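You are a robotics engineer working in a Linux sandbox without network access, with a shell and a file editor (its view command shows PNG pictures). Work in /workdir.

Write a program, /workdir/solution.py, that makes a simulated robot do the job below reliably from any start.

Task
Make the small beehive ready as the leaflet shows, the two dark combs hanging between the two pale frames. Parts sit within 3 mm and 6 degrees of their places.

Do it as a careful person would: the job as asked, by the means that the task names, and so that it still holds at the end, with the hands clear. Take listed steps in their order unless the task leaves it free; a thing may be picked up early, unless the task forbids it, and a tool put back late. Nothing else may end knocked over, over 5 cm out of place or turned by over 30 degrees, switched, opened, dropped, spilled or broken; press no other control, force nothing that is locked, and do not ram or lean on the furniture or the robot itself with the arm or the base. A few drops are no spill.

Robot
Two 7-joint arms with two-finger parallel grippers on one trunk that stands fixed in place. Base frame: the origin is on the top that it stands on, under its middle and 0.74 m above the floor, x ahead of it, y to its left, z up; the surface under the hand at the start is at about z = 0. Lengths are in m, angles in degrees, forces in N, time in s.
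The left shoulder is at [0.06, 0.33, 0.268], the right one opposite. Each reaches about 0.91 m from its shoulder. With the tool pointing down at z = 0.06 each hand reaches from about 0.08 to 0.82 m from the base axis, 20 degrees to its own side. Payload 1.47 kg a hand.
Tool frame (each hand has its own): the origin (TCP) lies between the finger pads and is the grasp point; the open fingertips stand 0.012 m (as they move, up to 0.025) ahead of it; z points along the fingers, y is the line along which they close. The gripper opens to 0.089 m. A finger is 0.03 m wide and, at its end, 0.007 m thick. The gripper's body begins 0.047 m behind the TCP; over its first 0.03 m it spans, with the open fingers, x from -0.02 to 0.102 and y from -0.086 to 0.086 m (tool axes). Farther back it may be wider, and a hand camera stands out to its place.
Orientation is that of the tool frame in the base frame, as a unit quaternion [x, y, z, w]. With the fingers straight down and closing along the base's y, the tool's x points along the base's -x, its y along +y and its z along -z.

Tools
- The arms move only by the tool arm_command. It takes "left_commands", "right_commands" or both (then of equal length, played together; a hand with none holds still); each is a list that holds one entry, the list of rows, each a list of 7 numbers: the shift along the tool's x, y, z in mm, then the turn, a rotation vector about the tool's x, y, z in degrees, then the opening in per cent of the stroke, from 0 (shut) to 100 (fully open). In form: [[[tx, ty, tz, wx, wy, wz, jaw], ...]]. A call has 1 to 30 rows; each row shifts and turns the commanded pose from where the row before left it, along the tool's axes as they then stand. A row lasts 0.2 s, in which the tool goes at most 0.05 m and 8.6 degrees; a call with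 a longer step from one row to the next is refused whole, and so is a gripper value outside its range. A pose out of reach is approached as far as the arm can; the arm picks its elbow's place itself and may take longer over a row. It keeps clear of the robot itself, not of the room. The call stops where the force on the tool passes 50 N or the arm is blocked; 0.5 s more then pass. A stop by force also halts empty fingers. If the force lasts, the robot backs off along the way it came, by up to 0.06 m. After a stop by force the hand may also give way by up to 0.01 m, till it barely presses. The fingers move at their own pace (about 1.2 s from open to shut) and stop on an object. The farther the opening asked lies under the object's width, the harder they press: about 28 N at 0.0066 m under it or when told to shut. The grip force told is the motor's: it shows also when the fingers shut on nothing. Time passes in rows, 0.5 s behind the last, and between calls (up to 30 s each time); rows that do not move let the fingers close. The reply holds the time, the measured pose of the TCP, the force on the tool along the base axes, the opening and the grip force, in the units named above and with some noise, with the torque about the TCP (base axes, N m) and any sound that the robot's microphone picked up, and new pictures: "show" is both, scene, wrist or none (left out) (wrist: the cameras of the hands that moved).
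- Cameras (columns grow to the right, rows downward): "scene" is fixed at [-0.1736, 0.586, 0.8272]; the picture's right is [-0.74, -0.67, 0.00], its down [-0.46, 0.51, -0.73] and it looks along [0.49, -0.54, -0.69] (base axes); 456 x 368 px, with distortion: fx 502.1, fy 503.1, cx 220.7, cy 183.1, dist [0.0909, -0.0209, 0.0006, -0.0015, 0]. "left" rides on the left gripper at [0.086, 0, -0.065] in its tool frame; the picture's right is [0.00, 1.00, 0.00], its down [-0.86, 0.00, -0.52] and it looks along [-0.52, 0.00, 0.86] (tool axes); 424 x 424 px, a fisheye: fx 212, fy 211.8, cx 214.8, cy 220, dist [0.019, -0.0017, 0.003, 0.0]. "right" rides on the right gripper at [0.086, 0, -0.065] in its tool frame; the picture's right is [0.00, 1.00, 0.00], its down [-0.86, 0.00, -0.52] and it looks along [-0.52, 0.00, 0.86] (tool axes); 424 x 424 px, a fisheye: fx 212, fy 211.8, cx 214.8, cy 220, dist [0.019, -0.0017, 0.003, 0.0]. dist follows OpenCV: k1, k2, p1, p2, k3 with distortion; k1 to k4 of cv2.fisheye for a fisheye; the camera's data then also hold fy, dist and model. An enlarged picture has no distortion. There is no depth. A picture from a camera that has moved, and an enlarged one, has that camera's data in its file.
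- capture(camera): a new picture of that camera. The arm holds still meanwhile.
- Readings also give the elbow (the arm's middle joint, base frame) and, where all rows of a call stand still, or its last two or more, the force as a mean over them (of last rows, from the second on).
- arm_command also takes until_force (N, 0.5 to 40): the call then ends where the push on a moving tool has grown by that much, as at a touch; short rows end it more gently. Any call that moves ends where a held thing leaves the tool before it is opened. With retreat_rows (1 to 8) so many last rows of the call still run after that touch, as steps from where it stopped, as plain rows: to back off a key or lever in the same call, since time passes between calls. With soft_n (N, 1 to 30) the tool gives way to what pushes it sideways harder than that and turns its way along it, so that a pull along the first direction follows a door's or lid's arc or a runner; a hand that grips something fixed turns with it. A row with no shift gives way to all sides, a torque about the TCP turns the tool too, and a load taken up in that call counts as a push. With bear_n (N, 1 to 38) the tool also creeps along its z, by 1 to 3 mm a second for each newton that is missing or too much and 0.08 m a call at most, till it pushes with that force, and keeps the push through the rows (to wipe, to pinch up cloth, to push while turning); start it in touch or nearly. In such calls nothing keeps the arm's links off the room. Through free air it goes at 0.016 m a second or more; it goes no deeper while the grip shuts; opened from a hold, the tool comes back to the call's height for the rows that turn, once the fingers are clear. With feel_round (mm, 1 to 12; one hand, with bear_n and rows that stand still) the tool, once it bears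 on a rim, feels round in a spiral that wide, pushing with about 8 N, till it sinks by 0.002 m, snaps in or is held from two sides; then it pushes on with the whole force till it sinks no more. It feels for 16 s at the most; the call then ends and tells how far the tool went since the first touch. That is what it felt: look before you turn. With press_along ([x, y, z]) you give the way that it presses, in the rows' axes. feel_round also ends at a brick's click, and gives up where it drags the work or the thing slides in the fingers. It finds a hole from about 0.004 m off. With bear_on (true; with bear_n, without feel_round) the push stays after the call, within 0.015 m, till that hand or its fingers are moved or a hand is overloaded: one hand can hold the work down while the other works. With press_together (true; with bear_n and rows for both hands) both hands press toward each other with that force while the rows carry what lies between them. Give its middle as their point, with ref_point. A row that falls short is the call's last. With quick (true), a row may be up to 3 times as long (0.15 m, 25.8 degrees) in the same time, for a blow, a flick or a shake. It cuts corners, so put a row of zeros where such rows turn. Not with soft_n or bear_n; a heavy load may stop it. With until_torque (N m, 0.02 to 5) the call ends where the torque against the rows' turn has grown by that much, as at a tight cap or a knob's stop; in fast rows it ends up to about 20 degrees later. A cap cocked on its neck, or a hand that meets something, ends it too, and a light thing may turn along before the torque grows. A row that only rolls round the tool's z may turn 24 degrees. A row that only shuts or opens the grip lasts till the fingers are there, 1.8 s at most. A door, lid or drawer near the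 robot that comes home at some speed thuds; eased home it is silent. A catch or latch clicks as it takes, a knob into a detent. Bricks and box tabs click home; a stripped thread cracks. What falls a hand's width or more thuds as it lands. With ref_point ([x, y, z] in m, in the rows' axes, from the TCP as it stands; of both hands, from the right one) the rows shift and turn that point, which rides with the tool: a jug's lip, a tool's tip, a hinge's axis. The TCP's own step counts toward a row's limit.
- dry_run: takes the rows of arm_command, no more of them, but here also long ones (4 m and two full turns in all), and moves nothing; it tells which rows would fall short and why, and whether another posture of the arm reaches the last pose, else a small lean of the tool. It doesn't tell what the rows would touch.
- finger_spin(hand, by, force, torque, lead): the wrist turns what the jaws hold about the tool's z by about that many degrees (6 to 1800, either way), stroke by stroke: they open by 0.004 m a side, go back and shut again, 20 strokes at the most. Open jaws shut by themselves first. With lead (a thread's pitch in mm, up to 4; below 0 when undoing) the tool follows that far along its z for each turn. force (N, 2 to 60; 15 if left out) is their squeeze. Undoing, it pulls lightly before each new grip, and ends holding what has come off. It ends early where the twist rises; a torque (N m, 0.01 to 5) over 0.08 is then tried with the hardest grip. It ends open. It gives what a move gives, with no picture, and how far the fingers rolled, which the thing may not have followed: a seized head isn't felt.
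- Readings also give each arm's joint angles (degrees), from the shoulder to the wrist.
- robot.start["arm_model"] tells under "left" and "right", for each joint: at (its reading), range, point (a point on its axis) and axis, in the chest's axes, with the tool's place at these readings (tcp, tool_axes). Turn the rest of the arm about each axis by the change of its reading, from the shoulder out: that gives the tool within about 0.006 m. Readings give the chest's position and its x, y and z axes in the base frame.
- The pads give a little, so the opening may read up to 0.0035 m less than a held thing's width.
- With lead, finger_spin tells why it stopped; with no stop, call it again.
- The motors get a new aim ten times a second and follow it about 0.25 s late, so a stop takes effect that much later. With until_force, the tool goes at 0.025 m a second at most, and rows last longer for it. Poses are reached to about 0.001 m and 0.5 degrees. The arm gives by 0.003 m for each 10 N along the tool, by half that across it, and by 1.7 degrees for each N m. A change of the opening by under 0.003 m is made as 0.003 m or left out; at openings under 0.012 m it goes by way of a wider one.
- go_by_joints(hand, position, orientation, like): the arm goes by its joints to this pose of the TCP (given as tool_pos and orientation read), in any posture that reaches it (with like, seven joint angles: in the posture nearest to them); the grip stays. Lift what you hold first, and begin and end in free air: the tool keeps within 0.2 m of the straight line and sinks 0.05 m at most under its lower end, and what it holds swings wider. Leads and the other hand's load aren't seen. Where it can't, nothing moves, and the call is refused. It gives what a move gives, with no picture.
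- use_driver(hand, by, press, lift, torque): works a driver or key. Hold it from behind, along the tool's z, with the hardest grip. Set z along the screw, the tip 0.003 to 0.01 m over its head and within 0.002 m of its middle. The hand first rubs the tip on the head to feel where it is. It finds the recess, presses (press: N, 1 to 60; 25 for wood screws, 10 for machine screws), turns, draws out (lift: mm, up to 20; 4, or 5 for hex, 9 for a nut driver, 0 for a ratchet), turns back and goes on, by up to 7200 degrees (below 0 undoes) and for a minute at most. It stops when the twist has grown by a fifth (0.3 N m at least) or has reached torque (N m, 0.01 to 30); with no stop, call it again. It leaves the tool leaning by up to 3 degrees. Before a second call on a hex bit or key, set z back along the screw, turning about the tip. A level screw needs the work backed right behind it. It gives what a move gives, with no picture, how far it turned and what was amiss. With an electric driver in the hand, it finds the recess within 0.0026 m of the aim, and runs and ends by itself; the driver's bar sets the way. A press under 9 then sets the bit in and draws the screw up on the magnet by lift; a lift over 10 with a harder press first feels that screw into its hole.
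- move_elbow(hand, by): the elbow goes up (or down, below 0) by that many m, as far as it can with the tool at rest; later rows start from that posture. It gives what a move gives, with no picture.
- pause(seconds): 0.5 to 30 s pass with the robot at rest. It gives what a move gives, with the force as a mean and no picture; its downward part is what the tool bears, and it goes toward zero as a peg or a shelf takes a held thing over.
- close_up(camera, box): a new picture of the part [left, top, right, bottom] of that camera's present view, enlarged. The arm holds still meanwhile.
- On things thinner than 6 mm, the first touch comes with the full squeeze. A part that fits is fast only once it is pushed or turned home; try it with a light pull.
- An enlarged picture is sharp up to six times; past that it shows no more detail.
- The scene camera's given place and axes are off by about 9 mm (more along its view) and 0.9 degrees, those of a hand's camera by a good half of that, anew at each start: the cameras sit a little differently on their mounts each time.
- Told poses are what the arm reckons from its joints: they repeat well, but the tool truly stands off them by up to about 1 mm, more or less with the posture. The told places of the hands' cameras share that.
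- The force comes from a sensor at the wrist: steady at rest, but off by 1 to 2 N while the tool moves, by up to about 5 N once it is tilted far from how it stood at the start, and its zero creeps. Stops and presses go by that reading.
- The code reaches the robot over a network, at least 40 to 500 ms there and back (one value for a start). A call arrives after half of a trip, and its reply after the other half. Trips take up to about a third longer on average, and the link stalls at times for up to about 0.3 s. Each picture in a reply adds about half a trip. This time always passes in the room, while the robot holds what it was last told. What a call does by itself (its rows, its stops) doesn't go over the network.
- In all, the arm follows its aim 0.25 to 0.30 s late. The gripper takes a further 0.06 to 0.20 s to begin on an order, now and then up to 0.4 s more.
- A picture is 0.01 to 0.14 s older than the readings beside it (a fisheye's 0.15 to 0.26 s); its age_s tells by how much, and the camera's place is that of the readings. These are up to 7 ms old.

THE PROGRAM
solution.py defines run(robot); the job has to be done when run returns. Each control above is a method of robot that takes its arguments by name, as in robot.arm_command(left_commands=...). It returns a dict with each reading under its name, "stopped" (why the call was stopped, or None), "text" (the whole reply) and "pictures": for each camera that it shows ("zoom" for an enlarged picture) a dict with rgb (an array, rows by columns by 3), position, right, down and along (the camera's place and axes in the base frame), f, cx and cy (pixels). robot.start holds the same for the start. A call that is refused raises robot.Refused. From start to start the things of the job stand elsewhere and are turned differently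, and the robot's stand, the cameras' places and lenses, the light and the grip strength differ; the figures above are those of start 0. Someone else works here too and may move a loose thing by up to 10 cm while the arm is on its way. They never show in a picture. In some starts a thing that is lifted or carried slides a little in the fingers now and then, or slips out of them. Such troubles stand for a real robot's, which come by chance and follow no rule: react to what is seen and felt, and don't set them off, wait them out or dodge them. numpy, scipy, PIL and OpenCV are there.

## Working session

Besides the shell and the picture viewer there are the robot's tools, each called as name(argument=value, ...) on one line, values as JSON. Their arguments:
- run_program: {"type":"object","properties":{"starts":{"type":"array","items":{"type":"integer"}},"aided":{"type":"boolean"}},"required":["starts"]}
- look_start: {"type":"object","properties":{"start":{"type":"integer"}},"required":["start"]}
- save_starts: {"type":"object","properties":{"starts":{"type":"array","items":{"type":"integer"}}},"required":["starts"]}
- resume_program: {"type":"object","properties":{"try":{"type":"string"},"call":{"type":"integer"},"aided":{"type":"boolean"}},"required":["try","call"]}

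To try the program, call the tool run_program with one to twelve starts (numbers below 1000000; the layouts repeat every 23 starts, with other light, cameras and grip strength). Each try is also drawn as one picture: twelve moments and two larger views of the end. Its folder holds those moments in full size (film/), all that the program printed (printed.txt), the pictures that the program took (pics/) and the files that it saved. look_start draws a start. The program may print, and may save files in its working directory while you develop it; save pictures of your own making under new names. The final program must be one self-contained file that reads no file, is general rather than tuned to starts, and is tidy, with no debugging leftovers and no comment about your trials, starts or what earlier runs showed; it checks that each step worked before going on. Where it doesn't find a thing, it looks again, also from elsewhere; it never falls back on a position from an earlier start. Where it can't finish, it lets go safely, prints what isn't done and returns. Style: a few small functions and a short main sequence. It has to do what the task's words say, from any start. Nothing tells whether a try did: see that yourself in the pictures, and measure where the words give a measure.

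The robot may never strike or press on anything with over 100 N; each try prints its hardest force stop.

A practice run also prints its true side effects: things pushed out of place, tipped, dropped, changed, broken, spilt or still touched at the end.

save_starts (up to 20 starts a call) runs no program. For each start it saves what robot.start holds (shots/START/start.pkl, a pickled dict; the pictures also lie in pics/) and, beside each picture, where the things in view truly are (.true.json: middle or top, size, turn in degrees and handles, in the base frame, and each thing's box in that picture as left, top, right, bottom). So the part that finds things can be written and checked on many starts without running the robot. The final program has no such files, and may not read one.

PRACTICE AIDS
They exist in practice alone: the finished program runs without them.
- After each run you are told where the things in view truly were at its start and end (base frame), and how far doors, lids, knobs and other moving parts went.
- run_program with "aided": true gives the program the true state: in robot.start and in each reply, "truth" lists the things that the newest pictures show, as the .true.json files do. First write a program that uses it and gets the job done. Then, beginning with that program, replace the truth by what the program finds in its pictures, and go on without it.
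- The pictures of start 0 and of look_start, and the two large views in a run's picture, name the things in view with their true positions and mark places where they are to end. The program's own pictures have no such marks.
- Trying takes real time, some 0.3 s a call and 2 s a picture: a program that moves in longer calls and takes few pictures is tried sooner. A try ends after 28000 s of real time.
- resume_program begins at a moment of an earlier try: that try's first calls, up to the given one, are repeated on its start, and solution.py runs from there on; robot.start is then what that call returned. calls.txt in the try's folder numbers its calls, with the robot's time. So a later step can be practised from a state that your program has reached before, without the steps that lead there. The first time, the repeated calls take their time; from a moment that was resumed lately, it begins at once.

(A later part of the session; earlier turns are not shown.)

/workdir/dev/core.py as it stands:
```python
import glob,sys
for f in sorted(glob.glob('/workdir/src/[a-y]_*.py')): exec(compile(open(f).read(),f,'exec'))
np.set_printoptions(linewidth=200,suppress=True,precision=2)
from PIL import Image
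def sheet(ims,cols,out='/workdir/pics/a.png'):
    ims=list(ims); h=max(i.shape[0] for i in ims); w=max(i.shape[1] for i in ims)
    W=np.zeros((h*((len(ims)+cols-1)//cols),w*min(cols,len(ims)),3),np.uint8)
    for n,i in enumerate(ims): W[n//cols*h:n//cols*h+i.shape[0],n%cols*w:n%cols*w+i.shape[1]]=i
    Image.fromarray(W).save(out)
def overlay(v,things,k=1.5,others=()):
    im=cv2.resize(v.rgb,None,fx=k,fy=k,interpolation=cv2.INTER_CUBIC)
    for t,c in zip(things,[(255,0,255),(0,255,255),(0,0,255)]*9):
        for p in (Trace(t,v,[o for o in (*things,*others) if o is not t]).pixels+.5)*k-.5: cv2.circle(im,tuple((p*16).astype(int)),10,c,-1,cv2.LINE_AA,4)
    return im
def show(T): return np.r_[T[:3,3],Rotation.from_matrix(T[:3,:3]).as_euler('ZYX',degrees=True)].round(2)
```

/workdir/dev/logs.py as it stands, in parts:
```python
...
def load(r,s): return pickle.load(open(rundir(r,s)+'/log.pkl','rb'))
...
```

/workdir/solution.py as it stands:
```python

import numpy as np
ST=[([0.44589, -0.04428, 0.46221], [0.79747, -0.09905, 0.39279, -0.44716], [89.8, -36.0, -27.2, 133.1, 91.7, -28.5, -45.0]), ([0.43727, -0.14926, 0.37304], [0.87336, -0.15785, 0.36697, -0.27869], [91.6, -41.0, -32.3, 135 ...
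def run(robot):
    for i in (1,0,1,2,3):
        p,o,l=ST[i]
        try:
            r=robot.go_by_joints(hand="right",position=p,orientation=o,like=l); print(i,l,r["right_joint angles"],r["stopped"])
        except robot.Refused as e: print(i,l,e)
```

```bash
cd /workdir/dev; cat build.py debug_tail.py lg logs.py cmp.py; ls ../runs
```

```text
import glob,sys
s=''.join(open(f).read()+('\n' if i<9 else '') for i,f in enumerate(sorted(glob.glob('/workdir/src/[a-y]_*.py')))).rstrip('\n')+'\n'
if 'final' not in sys.argv:
    s+=open('/workdir/dev/debug_tail.py').read()+'ONLY = %r\nSKIP = %r\n'%([a for a in sys.argv[1:] if a!='skip'],'skip' in sys.argv)
open('/workdir/solution.py','w').write(s); compile(s,'solution.py','exec'); print(len(s.split('\n')),'lines')


# ================================================================ development logging
import pickle, time, traceback, sys
np.set_printoptions(linewidth=200, suppress=True, precision=1)
_L = dict(views=[], fits=[], lines=[]); _S = dict(clock=0, bench=None, truth=None, depth=0)
def _show(T): return np.r_[T[:3, 3], Rotation.from_matrix(T[:3, :3]).as_euler('ZYX', degrees=True)].round(1)
def _say(*a): _L['lines'].append('%6.1f ' % _S['clock'] + ' '.join(map(str, a)))
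_NM = {'pale frame': 'foundation frame', 'comb': 'comb frame', 'float': 'cork float', 'roof': 'hive roof'}
def _watch(arm, truth):
    p = arm.load
    if not p: _S[arm.name] = None; return
    tr = [t for t in truth if t['name'] == _NM.get(p.name, p.name)]
    if not tr: return
    t = min(tr, key=lambda t: norm(np.multiply(t['centre'], 1000) - p.middle)); c = apply(inv(arm.T), np.multiply(t['centre'], 1000))
    old = _S.get(arm.name)
    if old is None or old[0] is not p or norm(c - old[1]) > 2.2:
        _S[arm.name] = p, c
        if old and old[0] is p: _say('SLIP', p.name, 'by', c - old[1], 'tilt', t['tilt'], 'dyaw %.0f' % wrap(t['yaw'] - _show(p.T)[3], min(p.shape.period, 180)), 'z %.0f' % (1000 * t['centre'][2]))
_call = Arm.call
def _call2(self, control, **kw):
    load, self.load = self.load, None
    try: r = _call(self, control, **kw)
    finally: self.load = load
    _S['clock'] = r['clock']
    if r.get('truth'): _S['truth'] = r['truth']; _watch(self, r['truth'])
    if control in ('arm_command', 'go_by_joints'):
        rows = kw.get(self.name + '_commands', [[]])[0]
        sound = [l for l in r['text'].split('\n') if 'sound' in l.lower() or 'heard' in l.lower()]
        _say('   ', self.name[0], control[:2], len(rows), kw.get('until_force', ''), _show(self.T), 'gap %.1f' % self.gap, 'F', np.array(r[self.name + '_contact_force']),
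             np.degrees(self.angles).round().astype(int) if control[0] == 'g' else '', 'STOP ' + r['stopped'].replace('the force on the tool changed by as much as was asked', 'touch').replace('stopped in ', '').split(';')[0] if r['stopped'] else '', *sound)
    if self.load and self.gap < self.grasp.width / 2: raise Trouble("it slipped out of the fingers")
    return r
Arm.call = _call2
_vinit = View.__init__
def _vinit2(self, picture, camera, hand):
    _vinit(self, picture, camera, hand); self.n = len(_L['views'])
    p = dict(picture); p['rgb'] = cv2.imencode('.png', np.ascontiguousarray(p['rgb']))[1]
    arm = next((a for a in (_S['bench'].arms if _S['bench'] else []) if a.camera is camera), None)
    _L['views'].append(dict(picture=p, T=hand.T, gap=arm.gap if arm else 89, arm=arm and arm.name, clock=_S['clock'], truth=_S['truth']))
View.__init__ = _vinit2
_names = {id(v): k for k, v in list(globals().items()) if isinstance(v, Shape)}
_fit = fit
def fit(thing, views, spread, others=(), axes=None, effort=60, camera=None):
    T0 = thing.T; m0 = [v.camera.mount for v in views]
    q = _fit(thing, views, spread, others, axes, effort, camera)
    if not _S['depth']:
        A = shift(*apply(T0, thing.shape.middle)) if axes is None else axes
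        _say('fit#%d%s' % (len(_L['fits']), '*' if effort else ''), thing.name, [v.n for v in views], 'share %.2f' % q, 'd', between(A, thing.T @ inv(T0) @ A), 'at', _show(thing.T),
             between(np.eye(4), camera.mount).round(2) if camera else '')
        _L['fits'].append(dict(name=thing.name, shape=_names.get(id(thing.shape), 'HOLDER'), T0=T0, T=thing.T, views=[v.n for v in views], spread=spread, axes=axes, effort=effort, told=[(v.told, v.hand.T) for v in views], share=q, m0=m0,
            mounts=[v.camera.mount for v in views], tables=[v.camera.table for v in views], others=[(o.name, _names.get(id(o.shape)), o.T) for o in others if o is not thing]))
    return q
_find = find
def find(thing, views, *a, **k):
    _S['depth'] += 1; t = time.process_time()
    try: q = _find(thing, views, *a, **k)
    finally: _S['depth'] -= 1
    _say('find', thing.name, 'share %.2f' % q, None if thing.local is None else _show(thing.T), '%.1fs' % (time.process_time() - t)); return q
_tinit = Trouble.__init__
def _tinit2(self, *a): _tinit(self, *a); _say('TROUBLE', *a)
Trouble.__init__ = _tinit2
_binit = Bench.__init__
def _binit2(self, robot):
    _binit(self, robot); _S['bench'] = self
    if ONLY: self.parts = [p for p in self.parts if p.name.split()[-1] in ONLY]
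Bench.__init__ = _binit2
_install = Bench.install
def _install2(self, part):
    _S['part'] = part.name; _say('=====', part.name, None if part.local is None else _show(part.T))
    try: _install(self, part)
    except Trouble:
        if part is self.slide and not any(a.load for a in self.arms) and SKIP: return
        raise
    e = min((between(p, inv(part.base.T) @ part.T) for p in part.places), key=lambda e: abs(e[5])); _say('done', part.name, e)
Bench.install = _install2
_run = run
class _Spy:
    def __init__(s, robot): s.r = robot
    def __getattr__(s, k):
        f = getattr(s.r, k)
        if k not in ('capture', 'close_up'): return f
        def g(**kw):
            r = f(**kw); _S['truth'] = r.get('truth'); return r
        return g
def run(robot):
    try: _run(_Spy(robot))
    except Exception as e:
        _say(traceback.format_exc() if not isinstance(e, Trouble) else ''); print('ENDED', repr(e), traceback.format_exc().split('\n')[-5:-2] if not isinstance(e, Trouble) else '')
    finally:
        pickle.dump(_L, open('log.pkl', 'wb')); open('log.txt', 'w').write('\n'.join(_L['lines']) + '\n')
#!/bin/bash
# lg RUN START FROM TO [pattern-to-drop]
sed 's/  */ /g; s/\[ /[/g; s/ \]/]/g' /workdir/runs/$(printf %03d $1)_start$2/log.txt | awk -v a=$3 -v b=$4 '$1>=a && $1<=b' | grep -Ev "${5:-fit#}" | cut -c1-${W:-140}
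from core import *
import pickle,os
def rundir(r,s): return glob.glob('/workdir/runs/%03d_start%d'%(int(r),int(s)))[0]
def load(r,s): return pickle.load(open(rundir(r,s)+'/log.pkl','rb'))
def mkview(L,n,mount,table,cam=None):
    v=L['views'][n]; p=dict(v['picture']); p['rgb']=cv2.imdecode(p['rgb'],1)
    if cam is None: cam=Camera(); cam.mount,cam.table=mount,table
    return View(p,cam,hand_at(v['T'],v['gap'])[0])
def mkfit(L,i):
    f=L['fits'][i]; V=[mkview(L,n,m,t) for n,m,t in zip(f['views'],f['mounts'],f['tables'])]
    for v,(told,hand) in zip(V,f.get('told',[])): v.told=told; v.hand.T=hand
    return Thing(f['name'],globals()[f['shape']],f['T']),V,[Thing(n,globals()[s] if s else fingers_shape(50),T) for n,s,T in f['others']],f
if __name__=='__main__':
    L=load(*sys.argv[1:3]); ims=[]; k=float(os.environ.get('K',1))
    for a in sys.argv[3:]:
        if a[0]=='v': ims.append(cv2.resize(mkview(L,int(a[1:]),np.eye(4),None).rgb,None,fx=k,fy=k,interpolation=cv2.INTER_CUBIC)); continue
        fs=[mkfit(L,int(i)) for i in a.split('+')]
        ims.append(overlay(fs[0][1][-1],[f[0] for f in fs],k,[o for o in fs[0][2] if o.name not in [f[0].name for f in fs]]))
    sheet(ims,int(os.environ.get('C',3)))
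from logs import *
NM={'pale frame':'foundation frame','comb':'comb frame','float':'cork float','roof':'hive roof'}
def compare(L,only=None):
    last={}
    for i,f in enumerate(L['fits']): last[(f['views'][-1],f['name'])]=i
    first={}
    for i,f in enumerate(L['fits']): first.setdefault((f['views'][-1],f['name']),i)
    for (n,name),i in last.items():
        if name=='hive' or (only and only not in name): continue
        f=L['fits'][i]; sh=globals()[f['shape']]; mid=(sh.low+sh.high)/2; T0=L['fits'][first[n,name]]['T0']
        tr=[t for t in L['views'][n]['truth'] or [] if t['name']==NM.get(name,name)]
        if not tr: continue
        t=min(tr,key=lambda t:norm(np.multiply(t['centre'],1000)-apply(f['T'],mid))); c=np.multiply(t['centre'],1000); R=L['views'][n]['T'][:3,:3]
        print('v%d #%d %-15s'%(n,i,name),'z%4.0f'%c[2],'true-prior(tool)',((c-apply(T0,mid))@R).round(1),'true-fit',((c-apply(f['T'],mid))@R).round(1),'dyaw %.0f'%wrap(t['yaw']-show(f['T'])[3],min(sh.period,180)),'tilt',t['tilt'],'share %.2f'%f['share'])
if __name__=='__main__': compare(load(*sys.argv[1:3]),*sys.argv[3:])
002_start1
004_start0
005_start0
006_start0
007_start0
008_start0
009_start0
010_start1
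010_start2
010_start3
010_start4
011_start10
011_start11
011_start12
011_start13
011_start14
011_start15
011_start23
011_start5
011_start6
011_start7
011_start8
011_start9
012_start16
012_start17
012_start18
012_start19
012_start20
012_start21
012_start22
013_start0
013_start10
013_start2
013_start5
014_start0
014_start5
015_start0
016_start0
016_start10
016_start5
017_start0
017_start1
017_start10
017_start2
017_start3
017_start4
017_start5
017_start8
018_start5
019_start5
020_start1
020_start10
020_start2
020_start3
020_start5
020_start8
021_start5
022_start15
022_start17
022_start20
022_start21
022_start22
022_start4
022_start6
022_start7
023_start17
```

```bash
cd /workdir/dev; cat t_plan.py t_all.py data.py core.py | head -150; ls ../runs/022_start21 ; ls ../runs/022_start21/film
```

```text
from core import *
from data import truth
import pickle,time,sys
st=pickle.load(open('/workdir/shots/0/start.pkl','rb'))
class R: start=st
SH={'hive box':'hive','frame holder':'holder','hive roof':'roof','crown board':'crown','leaflet':'leaflet','feeder trough':'trough','entrance slide':'slide','queen cage':'cage','feed bung':'bung','cage holder':'cage_stand','queen excluder':'excluder'}
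def bench(s):
    B=Bench(R); [setattr(p,'carrier',None) for p in B.parts]; L={'cork float':list(B.floats),'comb frame':B.frames[1:3],'foundation frame':B.frames[::3]}
    for t in truth(s):
        th=getattr(B,SH[t['name']]) if t['name'] in SH else L[t['name']].pop() if t['name'] in L else None
        if th: th.T=shift(t['centre'][0]*1000,t['centre'][1]*1000,max(0,t["foot_top_z"][0])*1000*(th is not B.slide))@turn('z',t['yaw'])@(shift(0,14.5) if th is B.hive else th.shape.rests[s==20 and th is B.slide])
    return B
def upto(B,last):
    for p in B.parts[:B.parts.index(last)]: p.T=p.base.T@p.places[0]
if __name__=='__main__':
  for s in map(int,sys.argv[1:] or range(23)):
    B=bench(s); upto(B,B.slide); t0=time.time()
    c,g,e,a,k,T=choose_handover(B.arms,B.slide.T,B.hive.T@B.slide.places[0],B.others(B.slide))
    print(s,round(c,1) ,*((g.name,SIDE_EDGES.index(e),e.cost,GRASPS[SLIDE].index(k),show(T)) if g else ()),round(time.time()-t0,1),flush=True)
from t_plan import *
for s in map(int,sys.argv[1:] or range(23)):
    B=bench(s); out=[]
    for p in B.parts:
        goals=[shift(z=p.fall)@p.base.T@q for q in p.places]
        if p is B.slide: c,a,*_=choose_handover(B.arms,p.T,goals[0],B.others(p))
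        else: c,a,g,_=choose(B.arms,p.shape,p.T,GRASPS[p.shape],goals,B.others(p))
        out.append('%s%.0f'%(a.name[0],c) if a else '#'+p.name.split()[-1]); p.T=p.base.T@p.places[0]
    print(s,*out,flush=True)
import glob,pickle,json,numpy as np
from layouts import things
RUNS={int(r.split('start')[1])%23:r for r in sorted(glob.glob('/workdir/runs/01[012]_start*'))}
def survey(s): return pickle.load(open(RUNS[s]+'/log.pkl','rb'))
def truth(s):
    out=[]
    for t in [t for c in survey(s) for t in c['truth'] or []]+things(s):
        if not any(o['name']==t['name'] and np.linalg.norm(np.subtract(o['centre'],t['centre']))<.01 for o in out): out.append(t)
    return out
if __name__=='__main__':
    from vis import sheet
    import cv2
    for s in range(23): print(s,len(truth(s)),[(t['name'],t['centre'][:2],t['yaw']) for t in truth(s) if t['name'] in('leaflet','honey crock','cage holder','frame holder')])
    ims=[]
    for s in range(23):
        im=survey(s)[3 if s%2 else 7]['rgb'][:250,30:400].copy(); cv2.putText(im,str(s),(5,20),0,.7,(255,255,255),2); ims.append(im)
    sheet(ims,5)
import glob,sys
for f in sorted(glob.glob('/workdir/src/[a-y]_*.py')): exec(compile(open(f).read(),f,'exec'))
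np.set_printoptions(linewidth=200,suppress=True,precision=2)
from PIL import Image
def sheet(ims,cols,out='/workdir/pics/a.png'):
    ims=list(ims); h=max(i.shape[0] for i in ims); w=max(i.shape[1] for i in ims)
    W=np.zeros((h*((len(ims)+cols-1)//cols),w*min(cols,len(ims)),3),np.uint8)
    for n,i in enumerate(ims): W[n//cols*h:n//cols*h+i.shape[0],n%cols*w:n%cols*w+i.shape[1]]=i
    Image.fromarray(W).save(out)
def overlay(v,things,k=1.5,others=()):
    im=cv2.resize(v.rgb,None,fx=k,fy=k,interpolation=cv2.INTER_CUBIC)
    for t,c in zip(things,[(255,0,255),(0,255,255),(0,0,255)]*9):
        for p in (Trace(t,v,[o for o in (*things,*others) if o is not t]).pixels+.5)*k-.5: cv2.circle(im,tuple((p*16).astype(int)),10,c,-1,cv2.LINE_AA,4)
    return im
def show(T): return np.r_[T[:3,3],Rotation.from_matrix(T[:3,:3]).as_euler('ZYX',degrees=True)].round(2)
calls.txt
film
film.png
log.pkl
log.txt
pics
printed.txt
solution.py
00_0s.png
01_49s.png
02_92s.png
03_172s.png
04_239s.png
05_367s.png
06_503s.png
07_731s.png
08_855s.png
09_1057s.png
10_1240s.png
11_1459s.png
```

```bash
cd /workdir; cat runs/022_start21/printed.txt | head -40; grep -nE "=====|TROUBLE|done|SLIP" runs/022_start21/log.txt | cut -c1-170
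```

```text
comb: it does not sit right
comb: it does not sit right
comb: it does not sit right
comb: it does not sit right
pale frame: it slipped out of the fingers
pale frame: it is not where it was
pale frame: the grip missed
pale frame: it is not where it was
pale frame: it is not where it was
pale frame: it is not where it was
Stopped: it is not where it was. Not done: pale frame, entrance slide, crown board, feed bung, queen cage, roof
53: 109.2 ===== queen excluder [358.9 591.5  12.  -86.3   0.    0. ]
110: 184.6 done queen excluder [ 0.3 -0.2  0.3 -0.1  0.1  0. ]
111: 184.6 ===== feeder trough [586.9 611.4   1.5  87.    0.    0. ]
126: 209.6 SLIP feeder trough by [-1.5 -0.3  6.3] tilt 0 dyaw -0 z 207
166: 239.0 done feeder trough [ 0.9 -0.3 -0.1  0.4  0.3  0.7]
167: 239.0 ===== float [158.2 530.2  -0.4   3.2   0.    0. ]
222: 294.7 done float [-0.6 -0.4  0.7 -0.6  0.1 -0.1]
223: 294.7 ===== float [251.9 444.1  -0.5  13.1   0.    0. ]
285: 356.9 done float [-0.4 -0.5  0.4 -0.5  0.2  0.1]
286: 356.9 ===== pale frame [367.1 464.3  18.  -86.3   0.    0. ]
343: 410.6 done pale frame [ 1.1  0.2 -0.1  0.1  0.3 -0.3]
344: 410.6 ===== comb [362.  544.1  18.  -86.3   0.    0. ]
398: 464.5 TROUBLE it does not sit right
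462: 555.3 SLIP comb by [0.9 0.  2.8] tilt 1 dyaw 0 z 201
503: 584.6 TROUBLE it does not sit right
605: 708.6 done comb [ 0.5 -0.4 -0.2 -0.1 -0.3 -0. ]
606: 708.6 ===== comb [369.7 424.2  18.  -86.4   0.    0. ]
662: 767.8 TROUBLE it does not sit right
767: 891.1 TROUBLE it does not sit right
873:1017.6 done comb [ 0.1 -0.5  0.5 -0.7  0.3 -0.1]
874:1017.6 ===== pale frame [364.4 504.2  18.  -86.4   0.    0. ]
893:1050.0 SLIP pale frame by [ 18.3 -13.5  86.1] tilt 50 dyaw -2 z 124
895:1050.0 TROUBLE it slipped out of the fingers
944:1125.9 TROUBLE it is not where it was
1002:1211.3 TROUBLE the grip missed
1052:1290.4 TROUBLE it is not where it was
1103:1372.9 TROUBLE it is not where it was
1152:1446.9 TROUBLE it is not where it was
```

```bash
cd /workdir; grep -nE "=====|TROUBLE|done|SLIP" runs/022_start22/log.txt | cut -c1-170
```

```text
53:  93.7 ===== queen excluder [ 286.4  567.6   12.  -117.2    0.     0. ]
109: 160.2 done queen excluder [-0.7 -0.9 -0.4  0.2 -0.   0. ]
110: 160.2 ===== feeder trough [456.8 455.7   4.   83.1   0.    0. ]
166: 213.6 done feeder trough [ 1.5 -0.1  0.7 -0.3 -0.3 -0.3]
167: 213.6 ===== float [447.4 567.7   0.6  72.8   0.    0. ]
225: 269.6 done float [-0.7  1.   0.5 -0.  -0.5  0.1]
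226: 269.6 ===== float [488.  238.9   0.1  10.4   0.    0. ]
283: 319.5 done float [-0.7 -0.   0.6  0.1  0.4  0.3]
284: 319.5 ===== pale frame [ 246.4  489.7   18.  -117.2    0.     0. ]
340: 365.7 done pale frame [ 0.5 -0.4  0.1  0.  -0.  -0.4]
341: 365.7 ===== comb [ 264.7  525.3   18.  -117.2    0.     0. ]
397: 414.1 done comb [ 0.1  0.6  0.1 -0.5 -0.2  0. ]
398: 414.1 ===== comb [ 209.9  418.6   18.  -117.2    0.     0. ]
453: 459.5 TROUBLE it does not sit right
557: 563.0 TROUBLE it does not sit right
666: 676.0 TROUBLE it does not sit right
776: 792.8 done comb [-0.9  2.   2.2 -0.4  0.2  0.1]
777: 792.8 ===== pale frame [ 227.7  454.5   18.  -117.2    0.     0. ]
829: 835.7 done pale frame [-0.2 -1.   0.4 -0.7 -0.1  0.3]
830: 835.7 ===== entrance slide [153.1 266.6   3.9  90.3   0.   71. ]
833: 848.0 TROUBLE the left arm refused to move: it found no way there; nothing moved
894: 937.1 TROUBLE the left arm refused to move: it found no way there; nothing moved
898: 942.3 TROUBLE the left arm refused to move: it found no way there; nothing moved
952:1017.5 TROUBLE no arm can reach it
995:1077.2 TROUBLE no arm can reach it
1038:1134.5 TROUBLE no arm can reach it
1039:1134.5 ===== crown board [ 191.4  -52.8   -0.9 -173.1    0.     0. ]
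1094:1196.2 done crown board [ 0.2 -0.1  0.2 -0.  -0.1  0.1]
1095:1196.2 ===== feed bung [ 285.5 -172.3   -0.4    2.6    0.     0. ]
1149:1248.4 done feed bung [ 0.2  0.2  0.4  0.  -0.6 -0.2]
1150:1248.4 ===== queen cage [ 373.8 -170.5    0.2   -0.7    0.     0. ]
1210:1315.7 done queen cage [ 0.2 -0.6 -0.8  0.4  0.2 -0.1]
1211:1315.7 ===== roof [ 508.  -114.4   -0.6   87.4    0.     0. ]
1265:1370.4 done roof [ 1.2  0.2 -0.   0.1 -0.   0. ]
```

```bash
cd /workdir; sed -n 344,400p runs/022_start21/log.txt | sed 's/  */ /g; s/\[ /[/g' | cut -c1-150; cd dev; python3 cmp.py 22 21 comb | head -20
```

```text
 410.6 ===== comb [362. 544.1 18. -86.3 0. 0. ]
 413.5 l ar 1 [316.6 207.9 211.9 -109. -0.9 179.8] gap 24.8 F [0. 0.2 0. ] 
 415.9 l go 0 [361.6 544.7 180.2 3.7 0.2 -180. ] gap 24.8 F [-0.1 0.2 -0.1] [-34 -16 -1 141 0 54 -31] 
 417.3 fit#182* comb [48] share 0.64 d [-0.6 -0.1 0.2 0. 0.1 -0. ] at [361.3 544. 18.2 -86.3 0. -0.1] 
 419.3 l ar 2 [361.8 544.2 154.5 3.6 -0.3 179.8] gap 24.8 F [-0.3 0. -0.1] 
 420.6 fit#183* comb [49] share 0.73 d [0.3 -0.1 -0.1 0. -0.1 0. ] at [361.7 543.9 18.1 -86.3 0.1 -0. ] 
 420.6 fit#184 comb [49] share 0.73 d [-0. -0. 0. 0. 0. 0.] at [361.7 543.9 18.1 -86.3 0.1 -0. ] 
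 420.6 fit#185* comb [49] share 0.73 d [0.3 -0.1 -0. 0. -0.1 0. ] at [361.7 543.9 18.2 -86.3 0. -0. ] 
 420.6 fit#186 comb [49] share 0.72 d [0. -0. -0. 0. -0. 0.] at [361.8 543.9 18.2 -86.3 0. -0. ] 
 420.6 fit#187 comb [48, 49] share 0.64 d [-0.1 0.1 0. 0. -0. -0. ] at [361.5 544. 18.1 -86.3 0.1 -0. ] 
 422.5 l ar 1 [361.9 543.4 139.2 3.7 0.5 -180. ] gap 24.8 F [0. 0. 0.] 
 423.6 l ar 1 [361.4 543.5 139.3 3.6 -0. -179.8] gap 24.8 F [0. 0.2 -0.1] 
 426.3 l ar 9 4 [361.7 543.5 114.9 3.6 -0. -179.8] gap 24.8 F [0.2 0.2 0.3] 
 427.8 l ar 1 [361.5 543.3 114.7 3.6 -0. -179.8] gap 20.0 F [0. 0.2 0.5] 
 429.9 l ar 6 [361.8 543.6 139. 3.6 -0. -179.8] gap 20.0 F [0.2 0.1 -0.8] 
 432.7 l ar 10 [361.1 543.3 252.4 3.6 -0.1 -179.7] gap 20.0 F [-0.1 -0.1 -0.8] 
 436.3 l go 0 [361.1 205. 263.5 71. -0.2 179.9] gap 20.0 F [-0.1 0.1 -0.6] [23 -30 0 139 0 71 94] 
 437.7 fit#188* hive [50] share 0.70 d [-0.3 -0.5 -0.1 0. 0. -0.1] at [338.3 198.9 -0.4 161.2 0. 0. ] 
 437.7 fit#189 hive [50] share 0.70 d [-0. -0. -0. 0. 0. -0.] at [338.3 198.9 -0.4 161.2 0. 0. ] 
 437.7 fit#190* hive [50] share 0.70 d [-0.3 -0.5 -0.1 0. 0. -0.1] at [338.3 198.8 -0.4 161.2 0. 0. ] 
 437.7 fit#191 hive [50] share 0.71 d [-0. -0. -0. 0. 0. 0.] at [338.3 198.8 -0.4 161.2 0. 0. ] 
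 439.9 l ar 1 [350.9 194.8 251.7 71. -0.3 179.9] gap 20.0 F [-0.2 -0.1 -0.4] 
 441.2 fit#192* hive [51] share 0.72 d [0.2 0.1 0.4 0. 0. -0. ] at [338.4 199. -0.1 161.1 0. 0. ] 
 441.2 fit#193 hive [51] share 0.72 d [-0. 0. 0. 0. 0. -0.] at [338.4 199. -0. 161.1 0. 0. ] 
 441.2 fit#194* hive [51] share 0.72 d [0.2 0.1 0.4 0. 0. -0. ] at [338.4 199. -0.1 161.1 0. 0. ] 
 441.2 fit#195 hive [51] share 0.72 d [0. -0. 0. 0. 0. -0.] at [338.4 199. -0. 161.1 0. 0. ] 
 441.2 fit#196* comb [50, 51] share 0.68 d [-0. 0.2 0.3 0.1 -0.4 -0.1] at [351.5 195. 154.9 -19. -0.2 -0.2] 
 441.2 fit#197 comb [50, 51] share 0.68 d [-0. 0. 0. 0. -0. -0.] at [351.5 195. 154.9 -19. -0.2 -0.2] 
 441.2 fit#198* comb [50, 51] share 0.68 d [-0.1 0.2 0.3 0.1 -0.4 -0.1] at [351.5 195. 154.9 -19. -0.2 -0.2] 
 441.2 fit#199 comb [50, 51] share 0.68 d [0. 0. -0. 0. 0. -0.] at [351.5 195. 154.9 -19. -0.2 -0.2] 
 443.6 l ar 1 [350.2 194.3 251.1 71.4 -0.5 -179.7] gap 20.0 F [-0.1 0.1 -0.5] 
 449.2 l ar 23 5 [349.9 194.8 138.6 71.6 -0.5 -179.7] gap 20.0 F [-0.1 0.1 -0.8] 
 450.6 fit#200* hive [52] share 0.53 d [-0.3 0.7 0.5 0. 0. -0.1] at [338.1 199.7 0.5 161.1 0. 0. ] 
 450.6 fit#201 hive [52] share 0.53 d [-0. 0.1 0. 0. 0. -0.1] at [338.1 199.7 0.5 161. 0. 0. ] 
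 450.6 fit#202* hive [52] share 0.54 d [-0.3 0.8 0.6 0. 0. -0.1] at [338. 199.8 0.5 161. 0. 0. ] 
 450.6 fit#203 hive [52] share 0.54 d [-0. -0. 0. 0. 0. -0.] at [338. 199.8 0.6 161. 0. 0. ] 
 450.6 fit#204* comb [52] share 0.63 d [-0.9 -0.3 -0. 0.1 0.2 0.1] at [350.2 196.4 42.5 -18.5 0.2 0.3] 
 450.6 fit#205 comb [52] share 0.66 d [-0.2 0. 0.3 0. 0.2 -0. ] at [350.4 196.8 42.8 -18.5 0.2 0.5] 
 450.6 fit#206* comb [52] share 0.70 d [-1.4 -0.2 1.8 -0. 1.9 0.1] at [351.1 199.3 44.4 -18.5 0.3 2. ] 
 450.6 fit#207 comb [52] share 0.70 d [-0. -0. 0. -0. 0. 0.] at [351.1 199.3 44.4 -18.5 0.3 2.1] 
 453.0 l ar 1 [349.7 194.5 134.9 71. 0.2 -179.9] gap 20.0 F [-0.1 0.1 -0.8] 
 455.5 l ar 8 3 [349.9 194.1 122.9 71. 0.2 -179.9] gap 20.0 F [-0.1 0.1 -0.4] 
 457.8 l ar 14 3 [350. 194.3 118.8 71. 0.1 -179.8] gap 20.0 F [-0.4 0.1 0.6] STOP row 7 (left hand): touch
 459.6 l ar 1 [350. 194.3 118.8 71. 0.1 -179.8] gap 24.0 F [-0.2 0.2 0. ] 
 461.5 l ar 5 [349.6 194.4 143.4 71. 0.1 -179.9] gap 24.0 F [-0.1 0.1 0.1] 
 463.2 l ar 4 [349.8 194.9 203.2 71. 0.1 -179.9] gap 24.0 F [-0.1 -0.1 0.2] 
 464.5 fit#208* hive [53] share 0.62 d [0.4 -0.7 -0.5 0. 0. 0.3] at [338.5 199. 0.1 161.3 0. 0. ] 
 464.5 fit#209 hive [53] share 0.62 d [0. -0.1 -0. 0. 0. 0. ] at [338.5 198.9 0. 161.3 0. 0. ] 
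 464.5 fit#210* hive [53] share 0.62 d [0.4 -0.8 -0.5 0. 0. 0.3] at [338.5 198.9 0. 161.3 0. 0. ] 
 464.5 fit#211 hive [53] share 0.63 d [-0. -0. -0. 0. 0. 0.] at [338.5 198.9 0. 161.3 0. 0. ] 
 464.5 fit#212* comb [53] share 0.47 d [0.4 0.1 0.2 -0.3 0.4 -0.1] at [350.7 194.5 22.7 -18.6 0.4 -0.6] 
 464.5 fit#213 comb [53] share 0.51 d [0.2 0.2 0.2 -0.1 0.1 -0. ] at [350.8 194.5 22.9 -18.7 0.4 -0.7] 
 464.5 fit#214* comb [53] share 0.55 d [0.6 1.2 5.6 -1.9 0.8 0.3] at [350.6 194.4 28.1 -18.3 0.2 -2.2] 
 464.5 fit#215 comb [53] share 0.67 d [0.1 0.2 -0.1 0. 0. -0. ] at [350.7 194.6 28. -18.3 0.3 -2.2] 
 464.5 TROUBLE it does not sit right
 467.0 l ar 1 [349.9 194.8 202.8 71. 0.1 -179.8] gap 30.0 F [-0.1 -0.1 0.2] 
 469.3 l ar 7 [350.5 194.9 262.7 71. 0.1 -179.9] gap 30.0 F [-0.1 0. 0.2] 
v48 #182 comb            z  62 true-prior(tool) [-1.  0.  0.] true-fit [-0.4 -0.   0.2] dyaw 0 tilt 0 share 0.64
v49 #187 comb            z  62 true-prior(tool) [-0.4 -0.   0.2] true-fit [-0.6 -0.1  0.1] dyaw 0 tilt 0 share 0.64
v51 #199 comb            z 198 true-prior(tool) [ 0.4 -0.4  0.6] true-fit [ 0.6 -0.6  0.9] dyaw 0 tilt 0 share 0.68
v52 #207 comb            z  86 true-prior(tool) [ 0.8 -0.5  0.5] true-fit [-1.9 -0.2  2.4] dyaw -0 tilt 1 share 0.70
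v53 #215 comb            z  66 true-prior(tool) [ 0.1 -0.7  0.5] true-fit [-1.5 -1.   6. ] dyaw -1 tilt 0 share 0.67
v64 #248 comb            z  66 true-prior(tool) [1.6 0.6 5.3] true-fit [-2.6 -0.1  6.7] dyaw 0 tilt 0 share 0.51
v65 #253 comb            z  66 true-prior(tool) [-2.6 -0.1  6.7] true-fit [-3.2 -0.3  7.2] dyaw 0 tilt 0 share 0.62
v67 #265 comb            z 188 true-prior(tool) [-2.4 -0.4 10.5] true-fit [ 0.7 -0.3  0.2] dyaw 0 tilt 1 share 0.70
v68 #273 comb            z  88 true-prior(tool) [ 0.4 -0.1 -0.3] true-fit [-1.8 -0.1  1.6] dyaw -0 tilt 1 share 0.69
v69 #281 comb            z  66 true-prior(tool) [-0.2 -0.5  0.4] true-fit [-1.4 -1.5  5.2] dyaw -0 tilt 0 share 0.68
v80 #314 comb            z  66 true-prior(tool) [-1.8 -1.2  3.8] true-fit [1.6 0.7 1.6] dyaw -0 tilt 0 share 0.78
v81 #319 comb            z  66 true-prior(tool) [1.6 0.7 1.6] true-fit [1.4 0.7 1.5] dyaw -0 tilt 0 share 0.75
v83 #331 comb            z 198 true-prior(tool) [1.3 0.2 1.1] true-fit [ 0.6  0.9 -0.6] dyaw -0 tilt 2 share 0.75
v84 #339 comb            z  87 true-prior(tool) [ 0.4  0.1 -0.2] true-fit [-1.2  0.1  1.3] dyaw 0 tilt 1 share 0.80
v85 #347 comb            z  66 true-prior(tool) [-0.   0.2  0.4] true-fit [-2.1  0.5  1.4] dyaw -0 tilt 0 share 0.76
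v86 #348 comb            z  62 true-prior(tool) [-0.7  0.2  0. ] true-fit [-0.3  0.1  0.2] dyaw 0 tilt 0 share 0.75
v87 #353 comb            z  62 true-prior(tool) [-0.3  0.1  0.2] true-fit [-0.4  0.1  0.2] dyaw 0 tilt 0 share 0.75
v89 #365 comb            z 199 true-prior(tool) [ 0.7 -0.  -0.1] true-fit [ 1.1 -0.2 -0.7] dyaw -1 tilt 0 share 0.72
v90 #373 comb            z  86 true-prior(tool) [0.4 0.5 0. ] true-fit [-0.5  0.6  1.2] dyaw 0 tilt 1 share 0.64
v91 #381 comb            z  66 true-prior(tool) [ 0.5  1.1 -0. ] true-fit [-0.8  0.5  5. ] dyaw 0 tilt 0 share 0.69
```

```bash
cd /workdir/dev; K=1.4 C=2 python3 logs.py 22 21 v53 213 215 v52
```

```text
(no output)
```

View /workdir/pics/a.png

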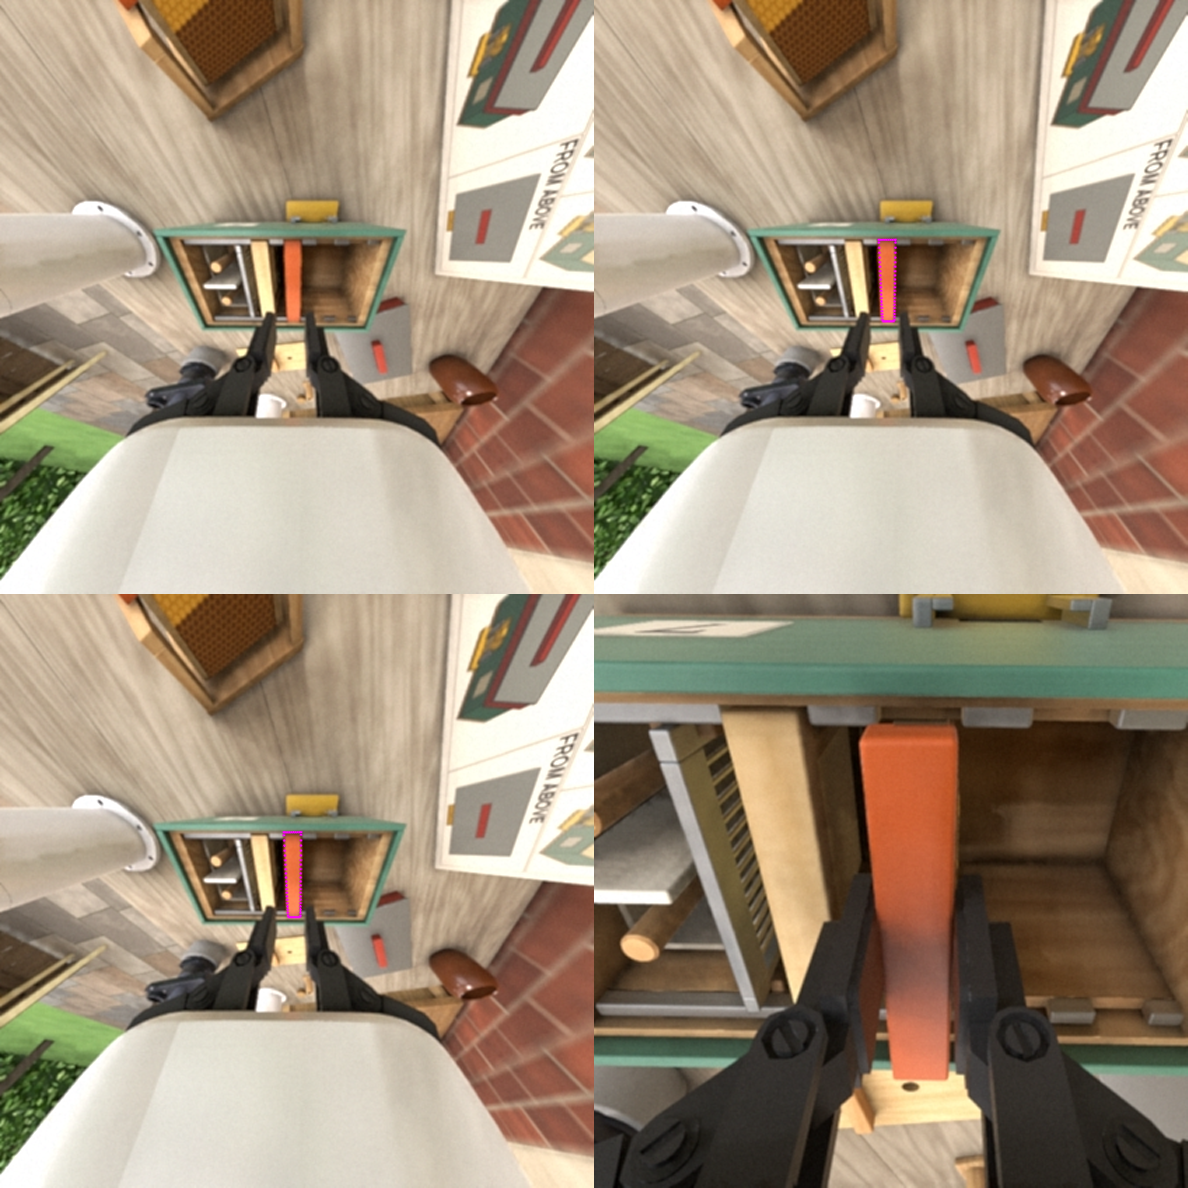

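```bash
cd /workdir/dev; python3 -c "
from logs import *
L=load(22,21)
for t in L['views'][53]['truth']: print(t)
" | cut -c1-330; K=1.4 C=2 python3 logs.py 22 21 v48 v49 187 v51
```

```text
{'name': 'hive box', 'centre': [0.343, 0.213, 0.06], 'size': [0.246, 0.165, 0.12], 'yaw': 161.0, 'tilt': 0, 'foot_top_z': [0.0, 0.12]}
{'name': 'foundation frame', 'centre': [0.315, 0.206, 0.066], 'size': [0.018, 0.114, 0.088], 'yaw': 161.0, 'tilt': 0, 'foot_top_z': [0.022, 0.11]}
{'name': 'comb frame', 'centre': [0.35, 0.195, 0.066], 'size': [0.02, 0.114, 0.088], 'yaw': -19.0, 'tilt': 0, 'foot_top_z': [0.022, 0.11]}
{'name': 'comb frame', 'centre': [0.369, 0.424, 0.062], 'size': [0.02, 0.114, 0.088], 'yaw': -86.0, 'tilt': 0, 'foot_top_z': [0.018, 0.106]}
{'name': 'foundation frame', 'centre': [0.364, 0.504, 0.062], 'size': [0.018, 0.114, 0.088], 'yaw': -86.0, 'tilt': 0, 'foot_top_z': [0.018, 0.106]}
{'name': 'queen excluder', 'centre': [0.293, 0.215, 0.061], 'size': [0.005, 0.102, 0.098], 'yaw': 161.0, 'tilt': 0, 'foot_top_z': [0.012, 0.11]}
{'name': 'entrance slide', 'centre': [0.51, 0.545, 0.005], 'size': [0.05, 0.018, 0.06], 'yaw': 154.0, 'tilt': 71, 'foot_top_z': [-0.014, 0.023]}
{'name': 'feeder trough', 'centre': [0.261, 0.226, 0.061], 'size': [0.047, 0.1, 0.097], 'yaw': -19.0, 'tilt': 0, 'foot_top_z': [0.012, 0.109]}
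{'name': 'cork float', 'centre': [0.269, 0.249, 0.061], 'size': [0.038, 0.038, 0.09], 'yaw': -108.0, 'tilt': 0, 'foot_top_z': [0.016, 0.106]}
{'name': 'cork float', 'centre': [0.253, 0.203, 0.061], 'size': [0.038, 0.038, 0.09], 'yaw': 72.0, 'tilt': 0, 'foot_top_z': [0.016, 0.106]}
{'name': 'crown board', 'centre': [0.208, -0.071, 0.012], 'size': [0.232, 0.122, 0.023], 'yaw': 171.0, 'tilt': 0, 'foot_top_z': [0.0, 0.023]}
{'name': 'queen cage', 'centre': [0.391, -0.307, 0.027], 'size': [0.024, 0.024, 0.054], 'yaw': 13.0, 'tilt': 0, 'foot_top_z': [0.0, 0.054]}
{'name': 'feed bung', 'centre': [0.196, -0.322, 0.01], 'size': [0.036, 0.036, 0.02], 'yaw': 150.0, 'tilt': 0, 'foot_top_z': [0.0, 0.021]}
{'name': 'hive roof', 'centre': [0.476, -0.089, 0.029], 'size': [0.27, 0.16, 0.057], 'yaw': -84.0, 'tilt': 0, 'foot_top_z': [0.0, 0.057]}
{'name': 'leaflet', 'centre': [0.681, 0.302, 0.133], 'size': [0.42, 0.193, 0.265], 'yaw': -84.0, 'tilt': 0, 'foot_top_z': [0.0, 0.265]}
{'name': 'frame holder', 'centre': [0.363, 0.524, 0.051], 'size': [0.24, 0.128, 0.101], 'yaw': -86.0, 'tilt': 0, 'foot_top_z': [0.0, 0.101]}
```

View /workdir/pics/a.png

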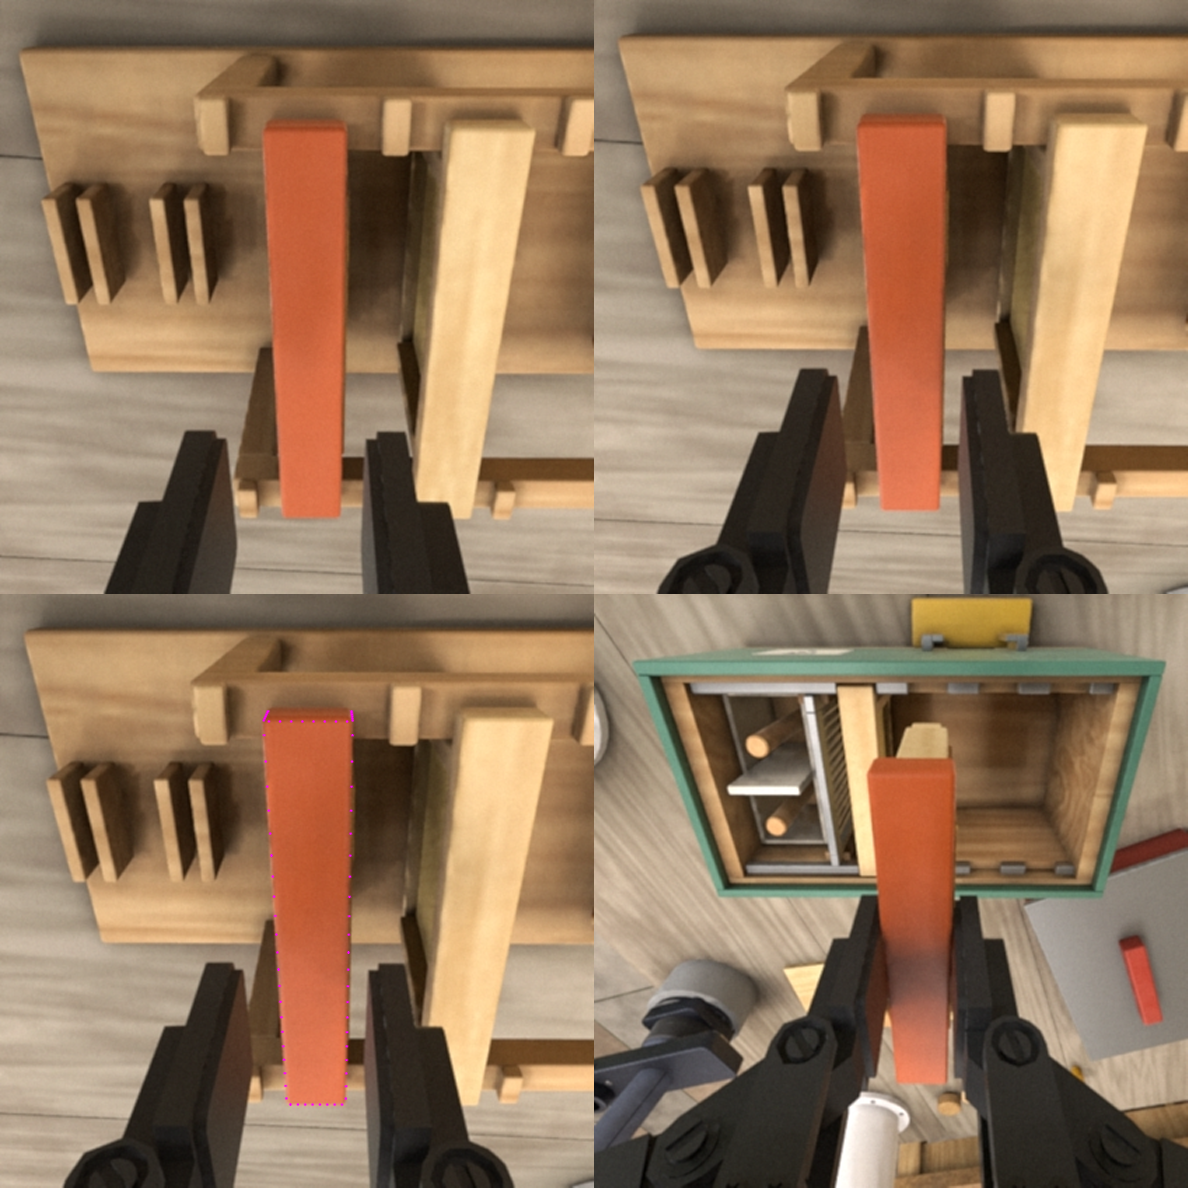

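```bash
cd /workdir/dev; W=170 ./lg 22 22 830 850; W=170 ./lg 22 22 900 950 | tail -12; grep -nE "=====|TROUBLE|SLIP" ../runs/022_start6/log.txt | cut -c1-120 | head -30;  cat ../runs/023_start17/printed.txt | cut -c1-200 | head -30
```

```text
 830.2 l ar 7 3 [322.1 284.5 130.4 2.7 -0.1 179.9] gap 18.0 F [0.1 1.3 -0.2] 
 831.3 l ar 1 [322.2 284.5 130.5 2.7 -0.1 179.9] gap 21.6 F [0. 1.4 0.2] 
 833.0 l ar 5 [322.1 284.5 154.7 2.8 -0.3 179.8] gap 21.6 F [-0.2 1.4 0.] 
 834.5 l ar 4 [322. 285. 214.4 2.8 -0.3 179.8] gap 21.6 F [0.3 1.2 0.] 
 835.7 done pale frame [-0.2 -1. 0.4 -0.7 -0.1 0.3]
 835.7 ===== entrance slide [153.1 266.6 3.9 90.3 0. 71.]
 845.6 l ar 1 [321.8 284.9 214.4 2.8 -0.2 179.8] gap 70.0 F [0.2 1.1 0.] 
 848.0 l go 0 [480.7 263.9 366.4 -80.6 1.9 -110.4] gap 70.0 F [0.2 1.4 0.1] [-20 -47 21 157 -73 -1 -3] 
 848.0 TROUBLE the left arm refused to move: it found no way there; nothing moved
 850.0 l go 0 [385.6 633.9 434.9 -18.6 4. -129.3] gap 70.0 F [0.3 1. -0.5] [-45 -34 11 133 -36 45 -37] 
 930.1 l ar 9 4 [189.6 267. 23. -164.7 0.5 -179.9] gap 70.0 F [0. 1. 0.] 
 932.1 l ar 1 [189.5 267.2 23.3 -164.7 0.5 -179.9] gap 50.0 F [-0.2 1. 0.6] 
 934.0 l ar 6 [189.6 267. 47.2 -164.7 0.5 -179.9] gap 50.0 F [0.2 0.8 -0.1] 
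 937.1 l ar 12 [189.5 267.1 180.1 -164.7 0.5 -179.9] gap 50.0 F [0.1 1. -0.5] 
 937.1 TROUBLE the left arm refused to move: it found no way there; nothing moved
 939.4 l ar 7 [189.3 267.3 204.3 -164.7 0.5 -179.9] gap 50.0 F [-0.3 1. -0.3] 
 940.3 l ar 1 [189.4 267.3 204.9 -164.7 0.5 -179.9] gap 50.0 F [-0.2 1. -0.3] 
 942.3 l go 0 [356.7 41.2 367. -174.8 43.7 -131.5] gap 50.0 F [0.2 0.9 -0.1] [92 -44 -25 142 116 -28 93] 
 942.3 TROUBLE the left arm refused to move: it found no way there; nothing moved
 944.3 l ar 6 [356.3 41.8 391.2 -174.9 43.7 -131.4] gap 50.0 F [0.1 0.9 0.4] 
 945.2 l ar 1 [356.2 41.5 392.6 -174.8 43.7 -131.5] gap 50.0 F [-0.2 1. 0.3] 
 947.0 l go 0 [189.4 267.6 180.2 -164.9 0.6 -179.9] gap 50.0 F [0. 1.1 -0.5] [94 -50 -36 158 150 -69 96] 
53: 109.8 ===== queen excluder [295.6 433.1  12.  -91.7   0.    0. ]
112: 182.9 ===== feeder trough [212.5 590.5  -0.7  -3.6   0.    0. ]
172: 241.8 ===== float [418.2 119.3   0.6  63.1   0.    0. ]
229: 295.0 ===== float [350.5 534.9   0.9 -11.    0.    0. ]
289: 355.9 ===== pale frame [293.  345.7  18.  -91.7   0.    0. ]
350: 410.9 ===== comb [294.2 385.6  18.  -91.7   0.    0. ]
417: 466.7 ===== comb [290.6 265.7  18.  -91.7   0.    0. ]
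476: 527.1 ===== pale frame [291.8 305.7  18.  -91.7   0.    0. ]
535: 584.4 ===== entrance slide [158.7 421.5   6.8  54.8   0.   71. ]
538: 595.7 TROUBLE the left arm refused to move: it found no way there; nothing moved
586: 671.5 TROUBLE the left arm refused to move: it found no way there; nothing moved
634: 750.0 TROUBLE the left arm refused to move: it found no way there; nothing moved
682: 824.5 TROUBLE the left arm refused to move: it found no way there; nothing moved
730: 901.1 TROUBLE the left arm refused to move: it found no way there; nothing moved
778: 974.9 TROUBLE the left arm refused to move: it found no way there; nothing moved
779: 974.9 ===== crown board [ 291.1 -189.3    0.2  -90.7    0.     0. ]
930:1087.0 ===== feed bung [ 113.2 -132.4    1.    -2.1    0.     0. ]
985:1137.0 ===== queen cage [ 266.5 -417.7    1.7   -1.6    0.     0. ]
1046:1210.3 ===== roof [ 452.9 -214.5    0.2   90.4    0.     0. ]
1 [91.6, -41.0, -32.3, 135.1, 110.5, -47.0, -67.1] it found no way there; nothing moved
0 [89.8, -36.0, -27.2, 133.1, 91.7, -28.5, -45.0] [86.2, -35.0, -25.0, 132.9, 93.4, -26.3, -45.8] None
1 [91.6, -41.0, -32.3, 135.1, 110.5, -47.0, -67.1] [91.8, -41.1, -32.5, 135.0, 110.7, -47.1, -67.5] None
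2 [93.4, -46.0, -37.5, 137.2, 129.2, -65.5, -89.1] [92.1, -45.2, -37.0, 137.1, 130.1, -64.7, -90.1] None
3 [95.2, -51.0, -42.7, 139.3, 148.0, -84.0, -111.2] [94.3, -50.5, -42.5, 139.1, 148.5, -83.6, -112.2] None
```

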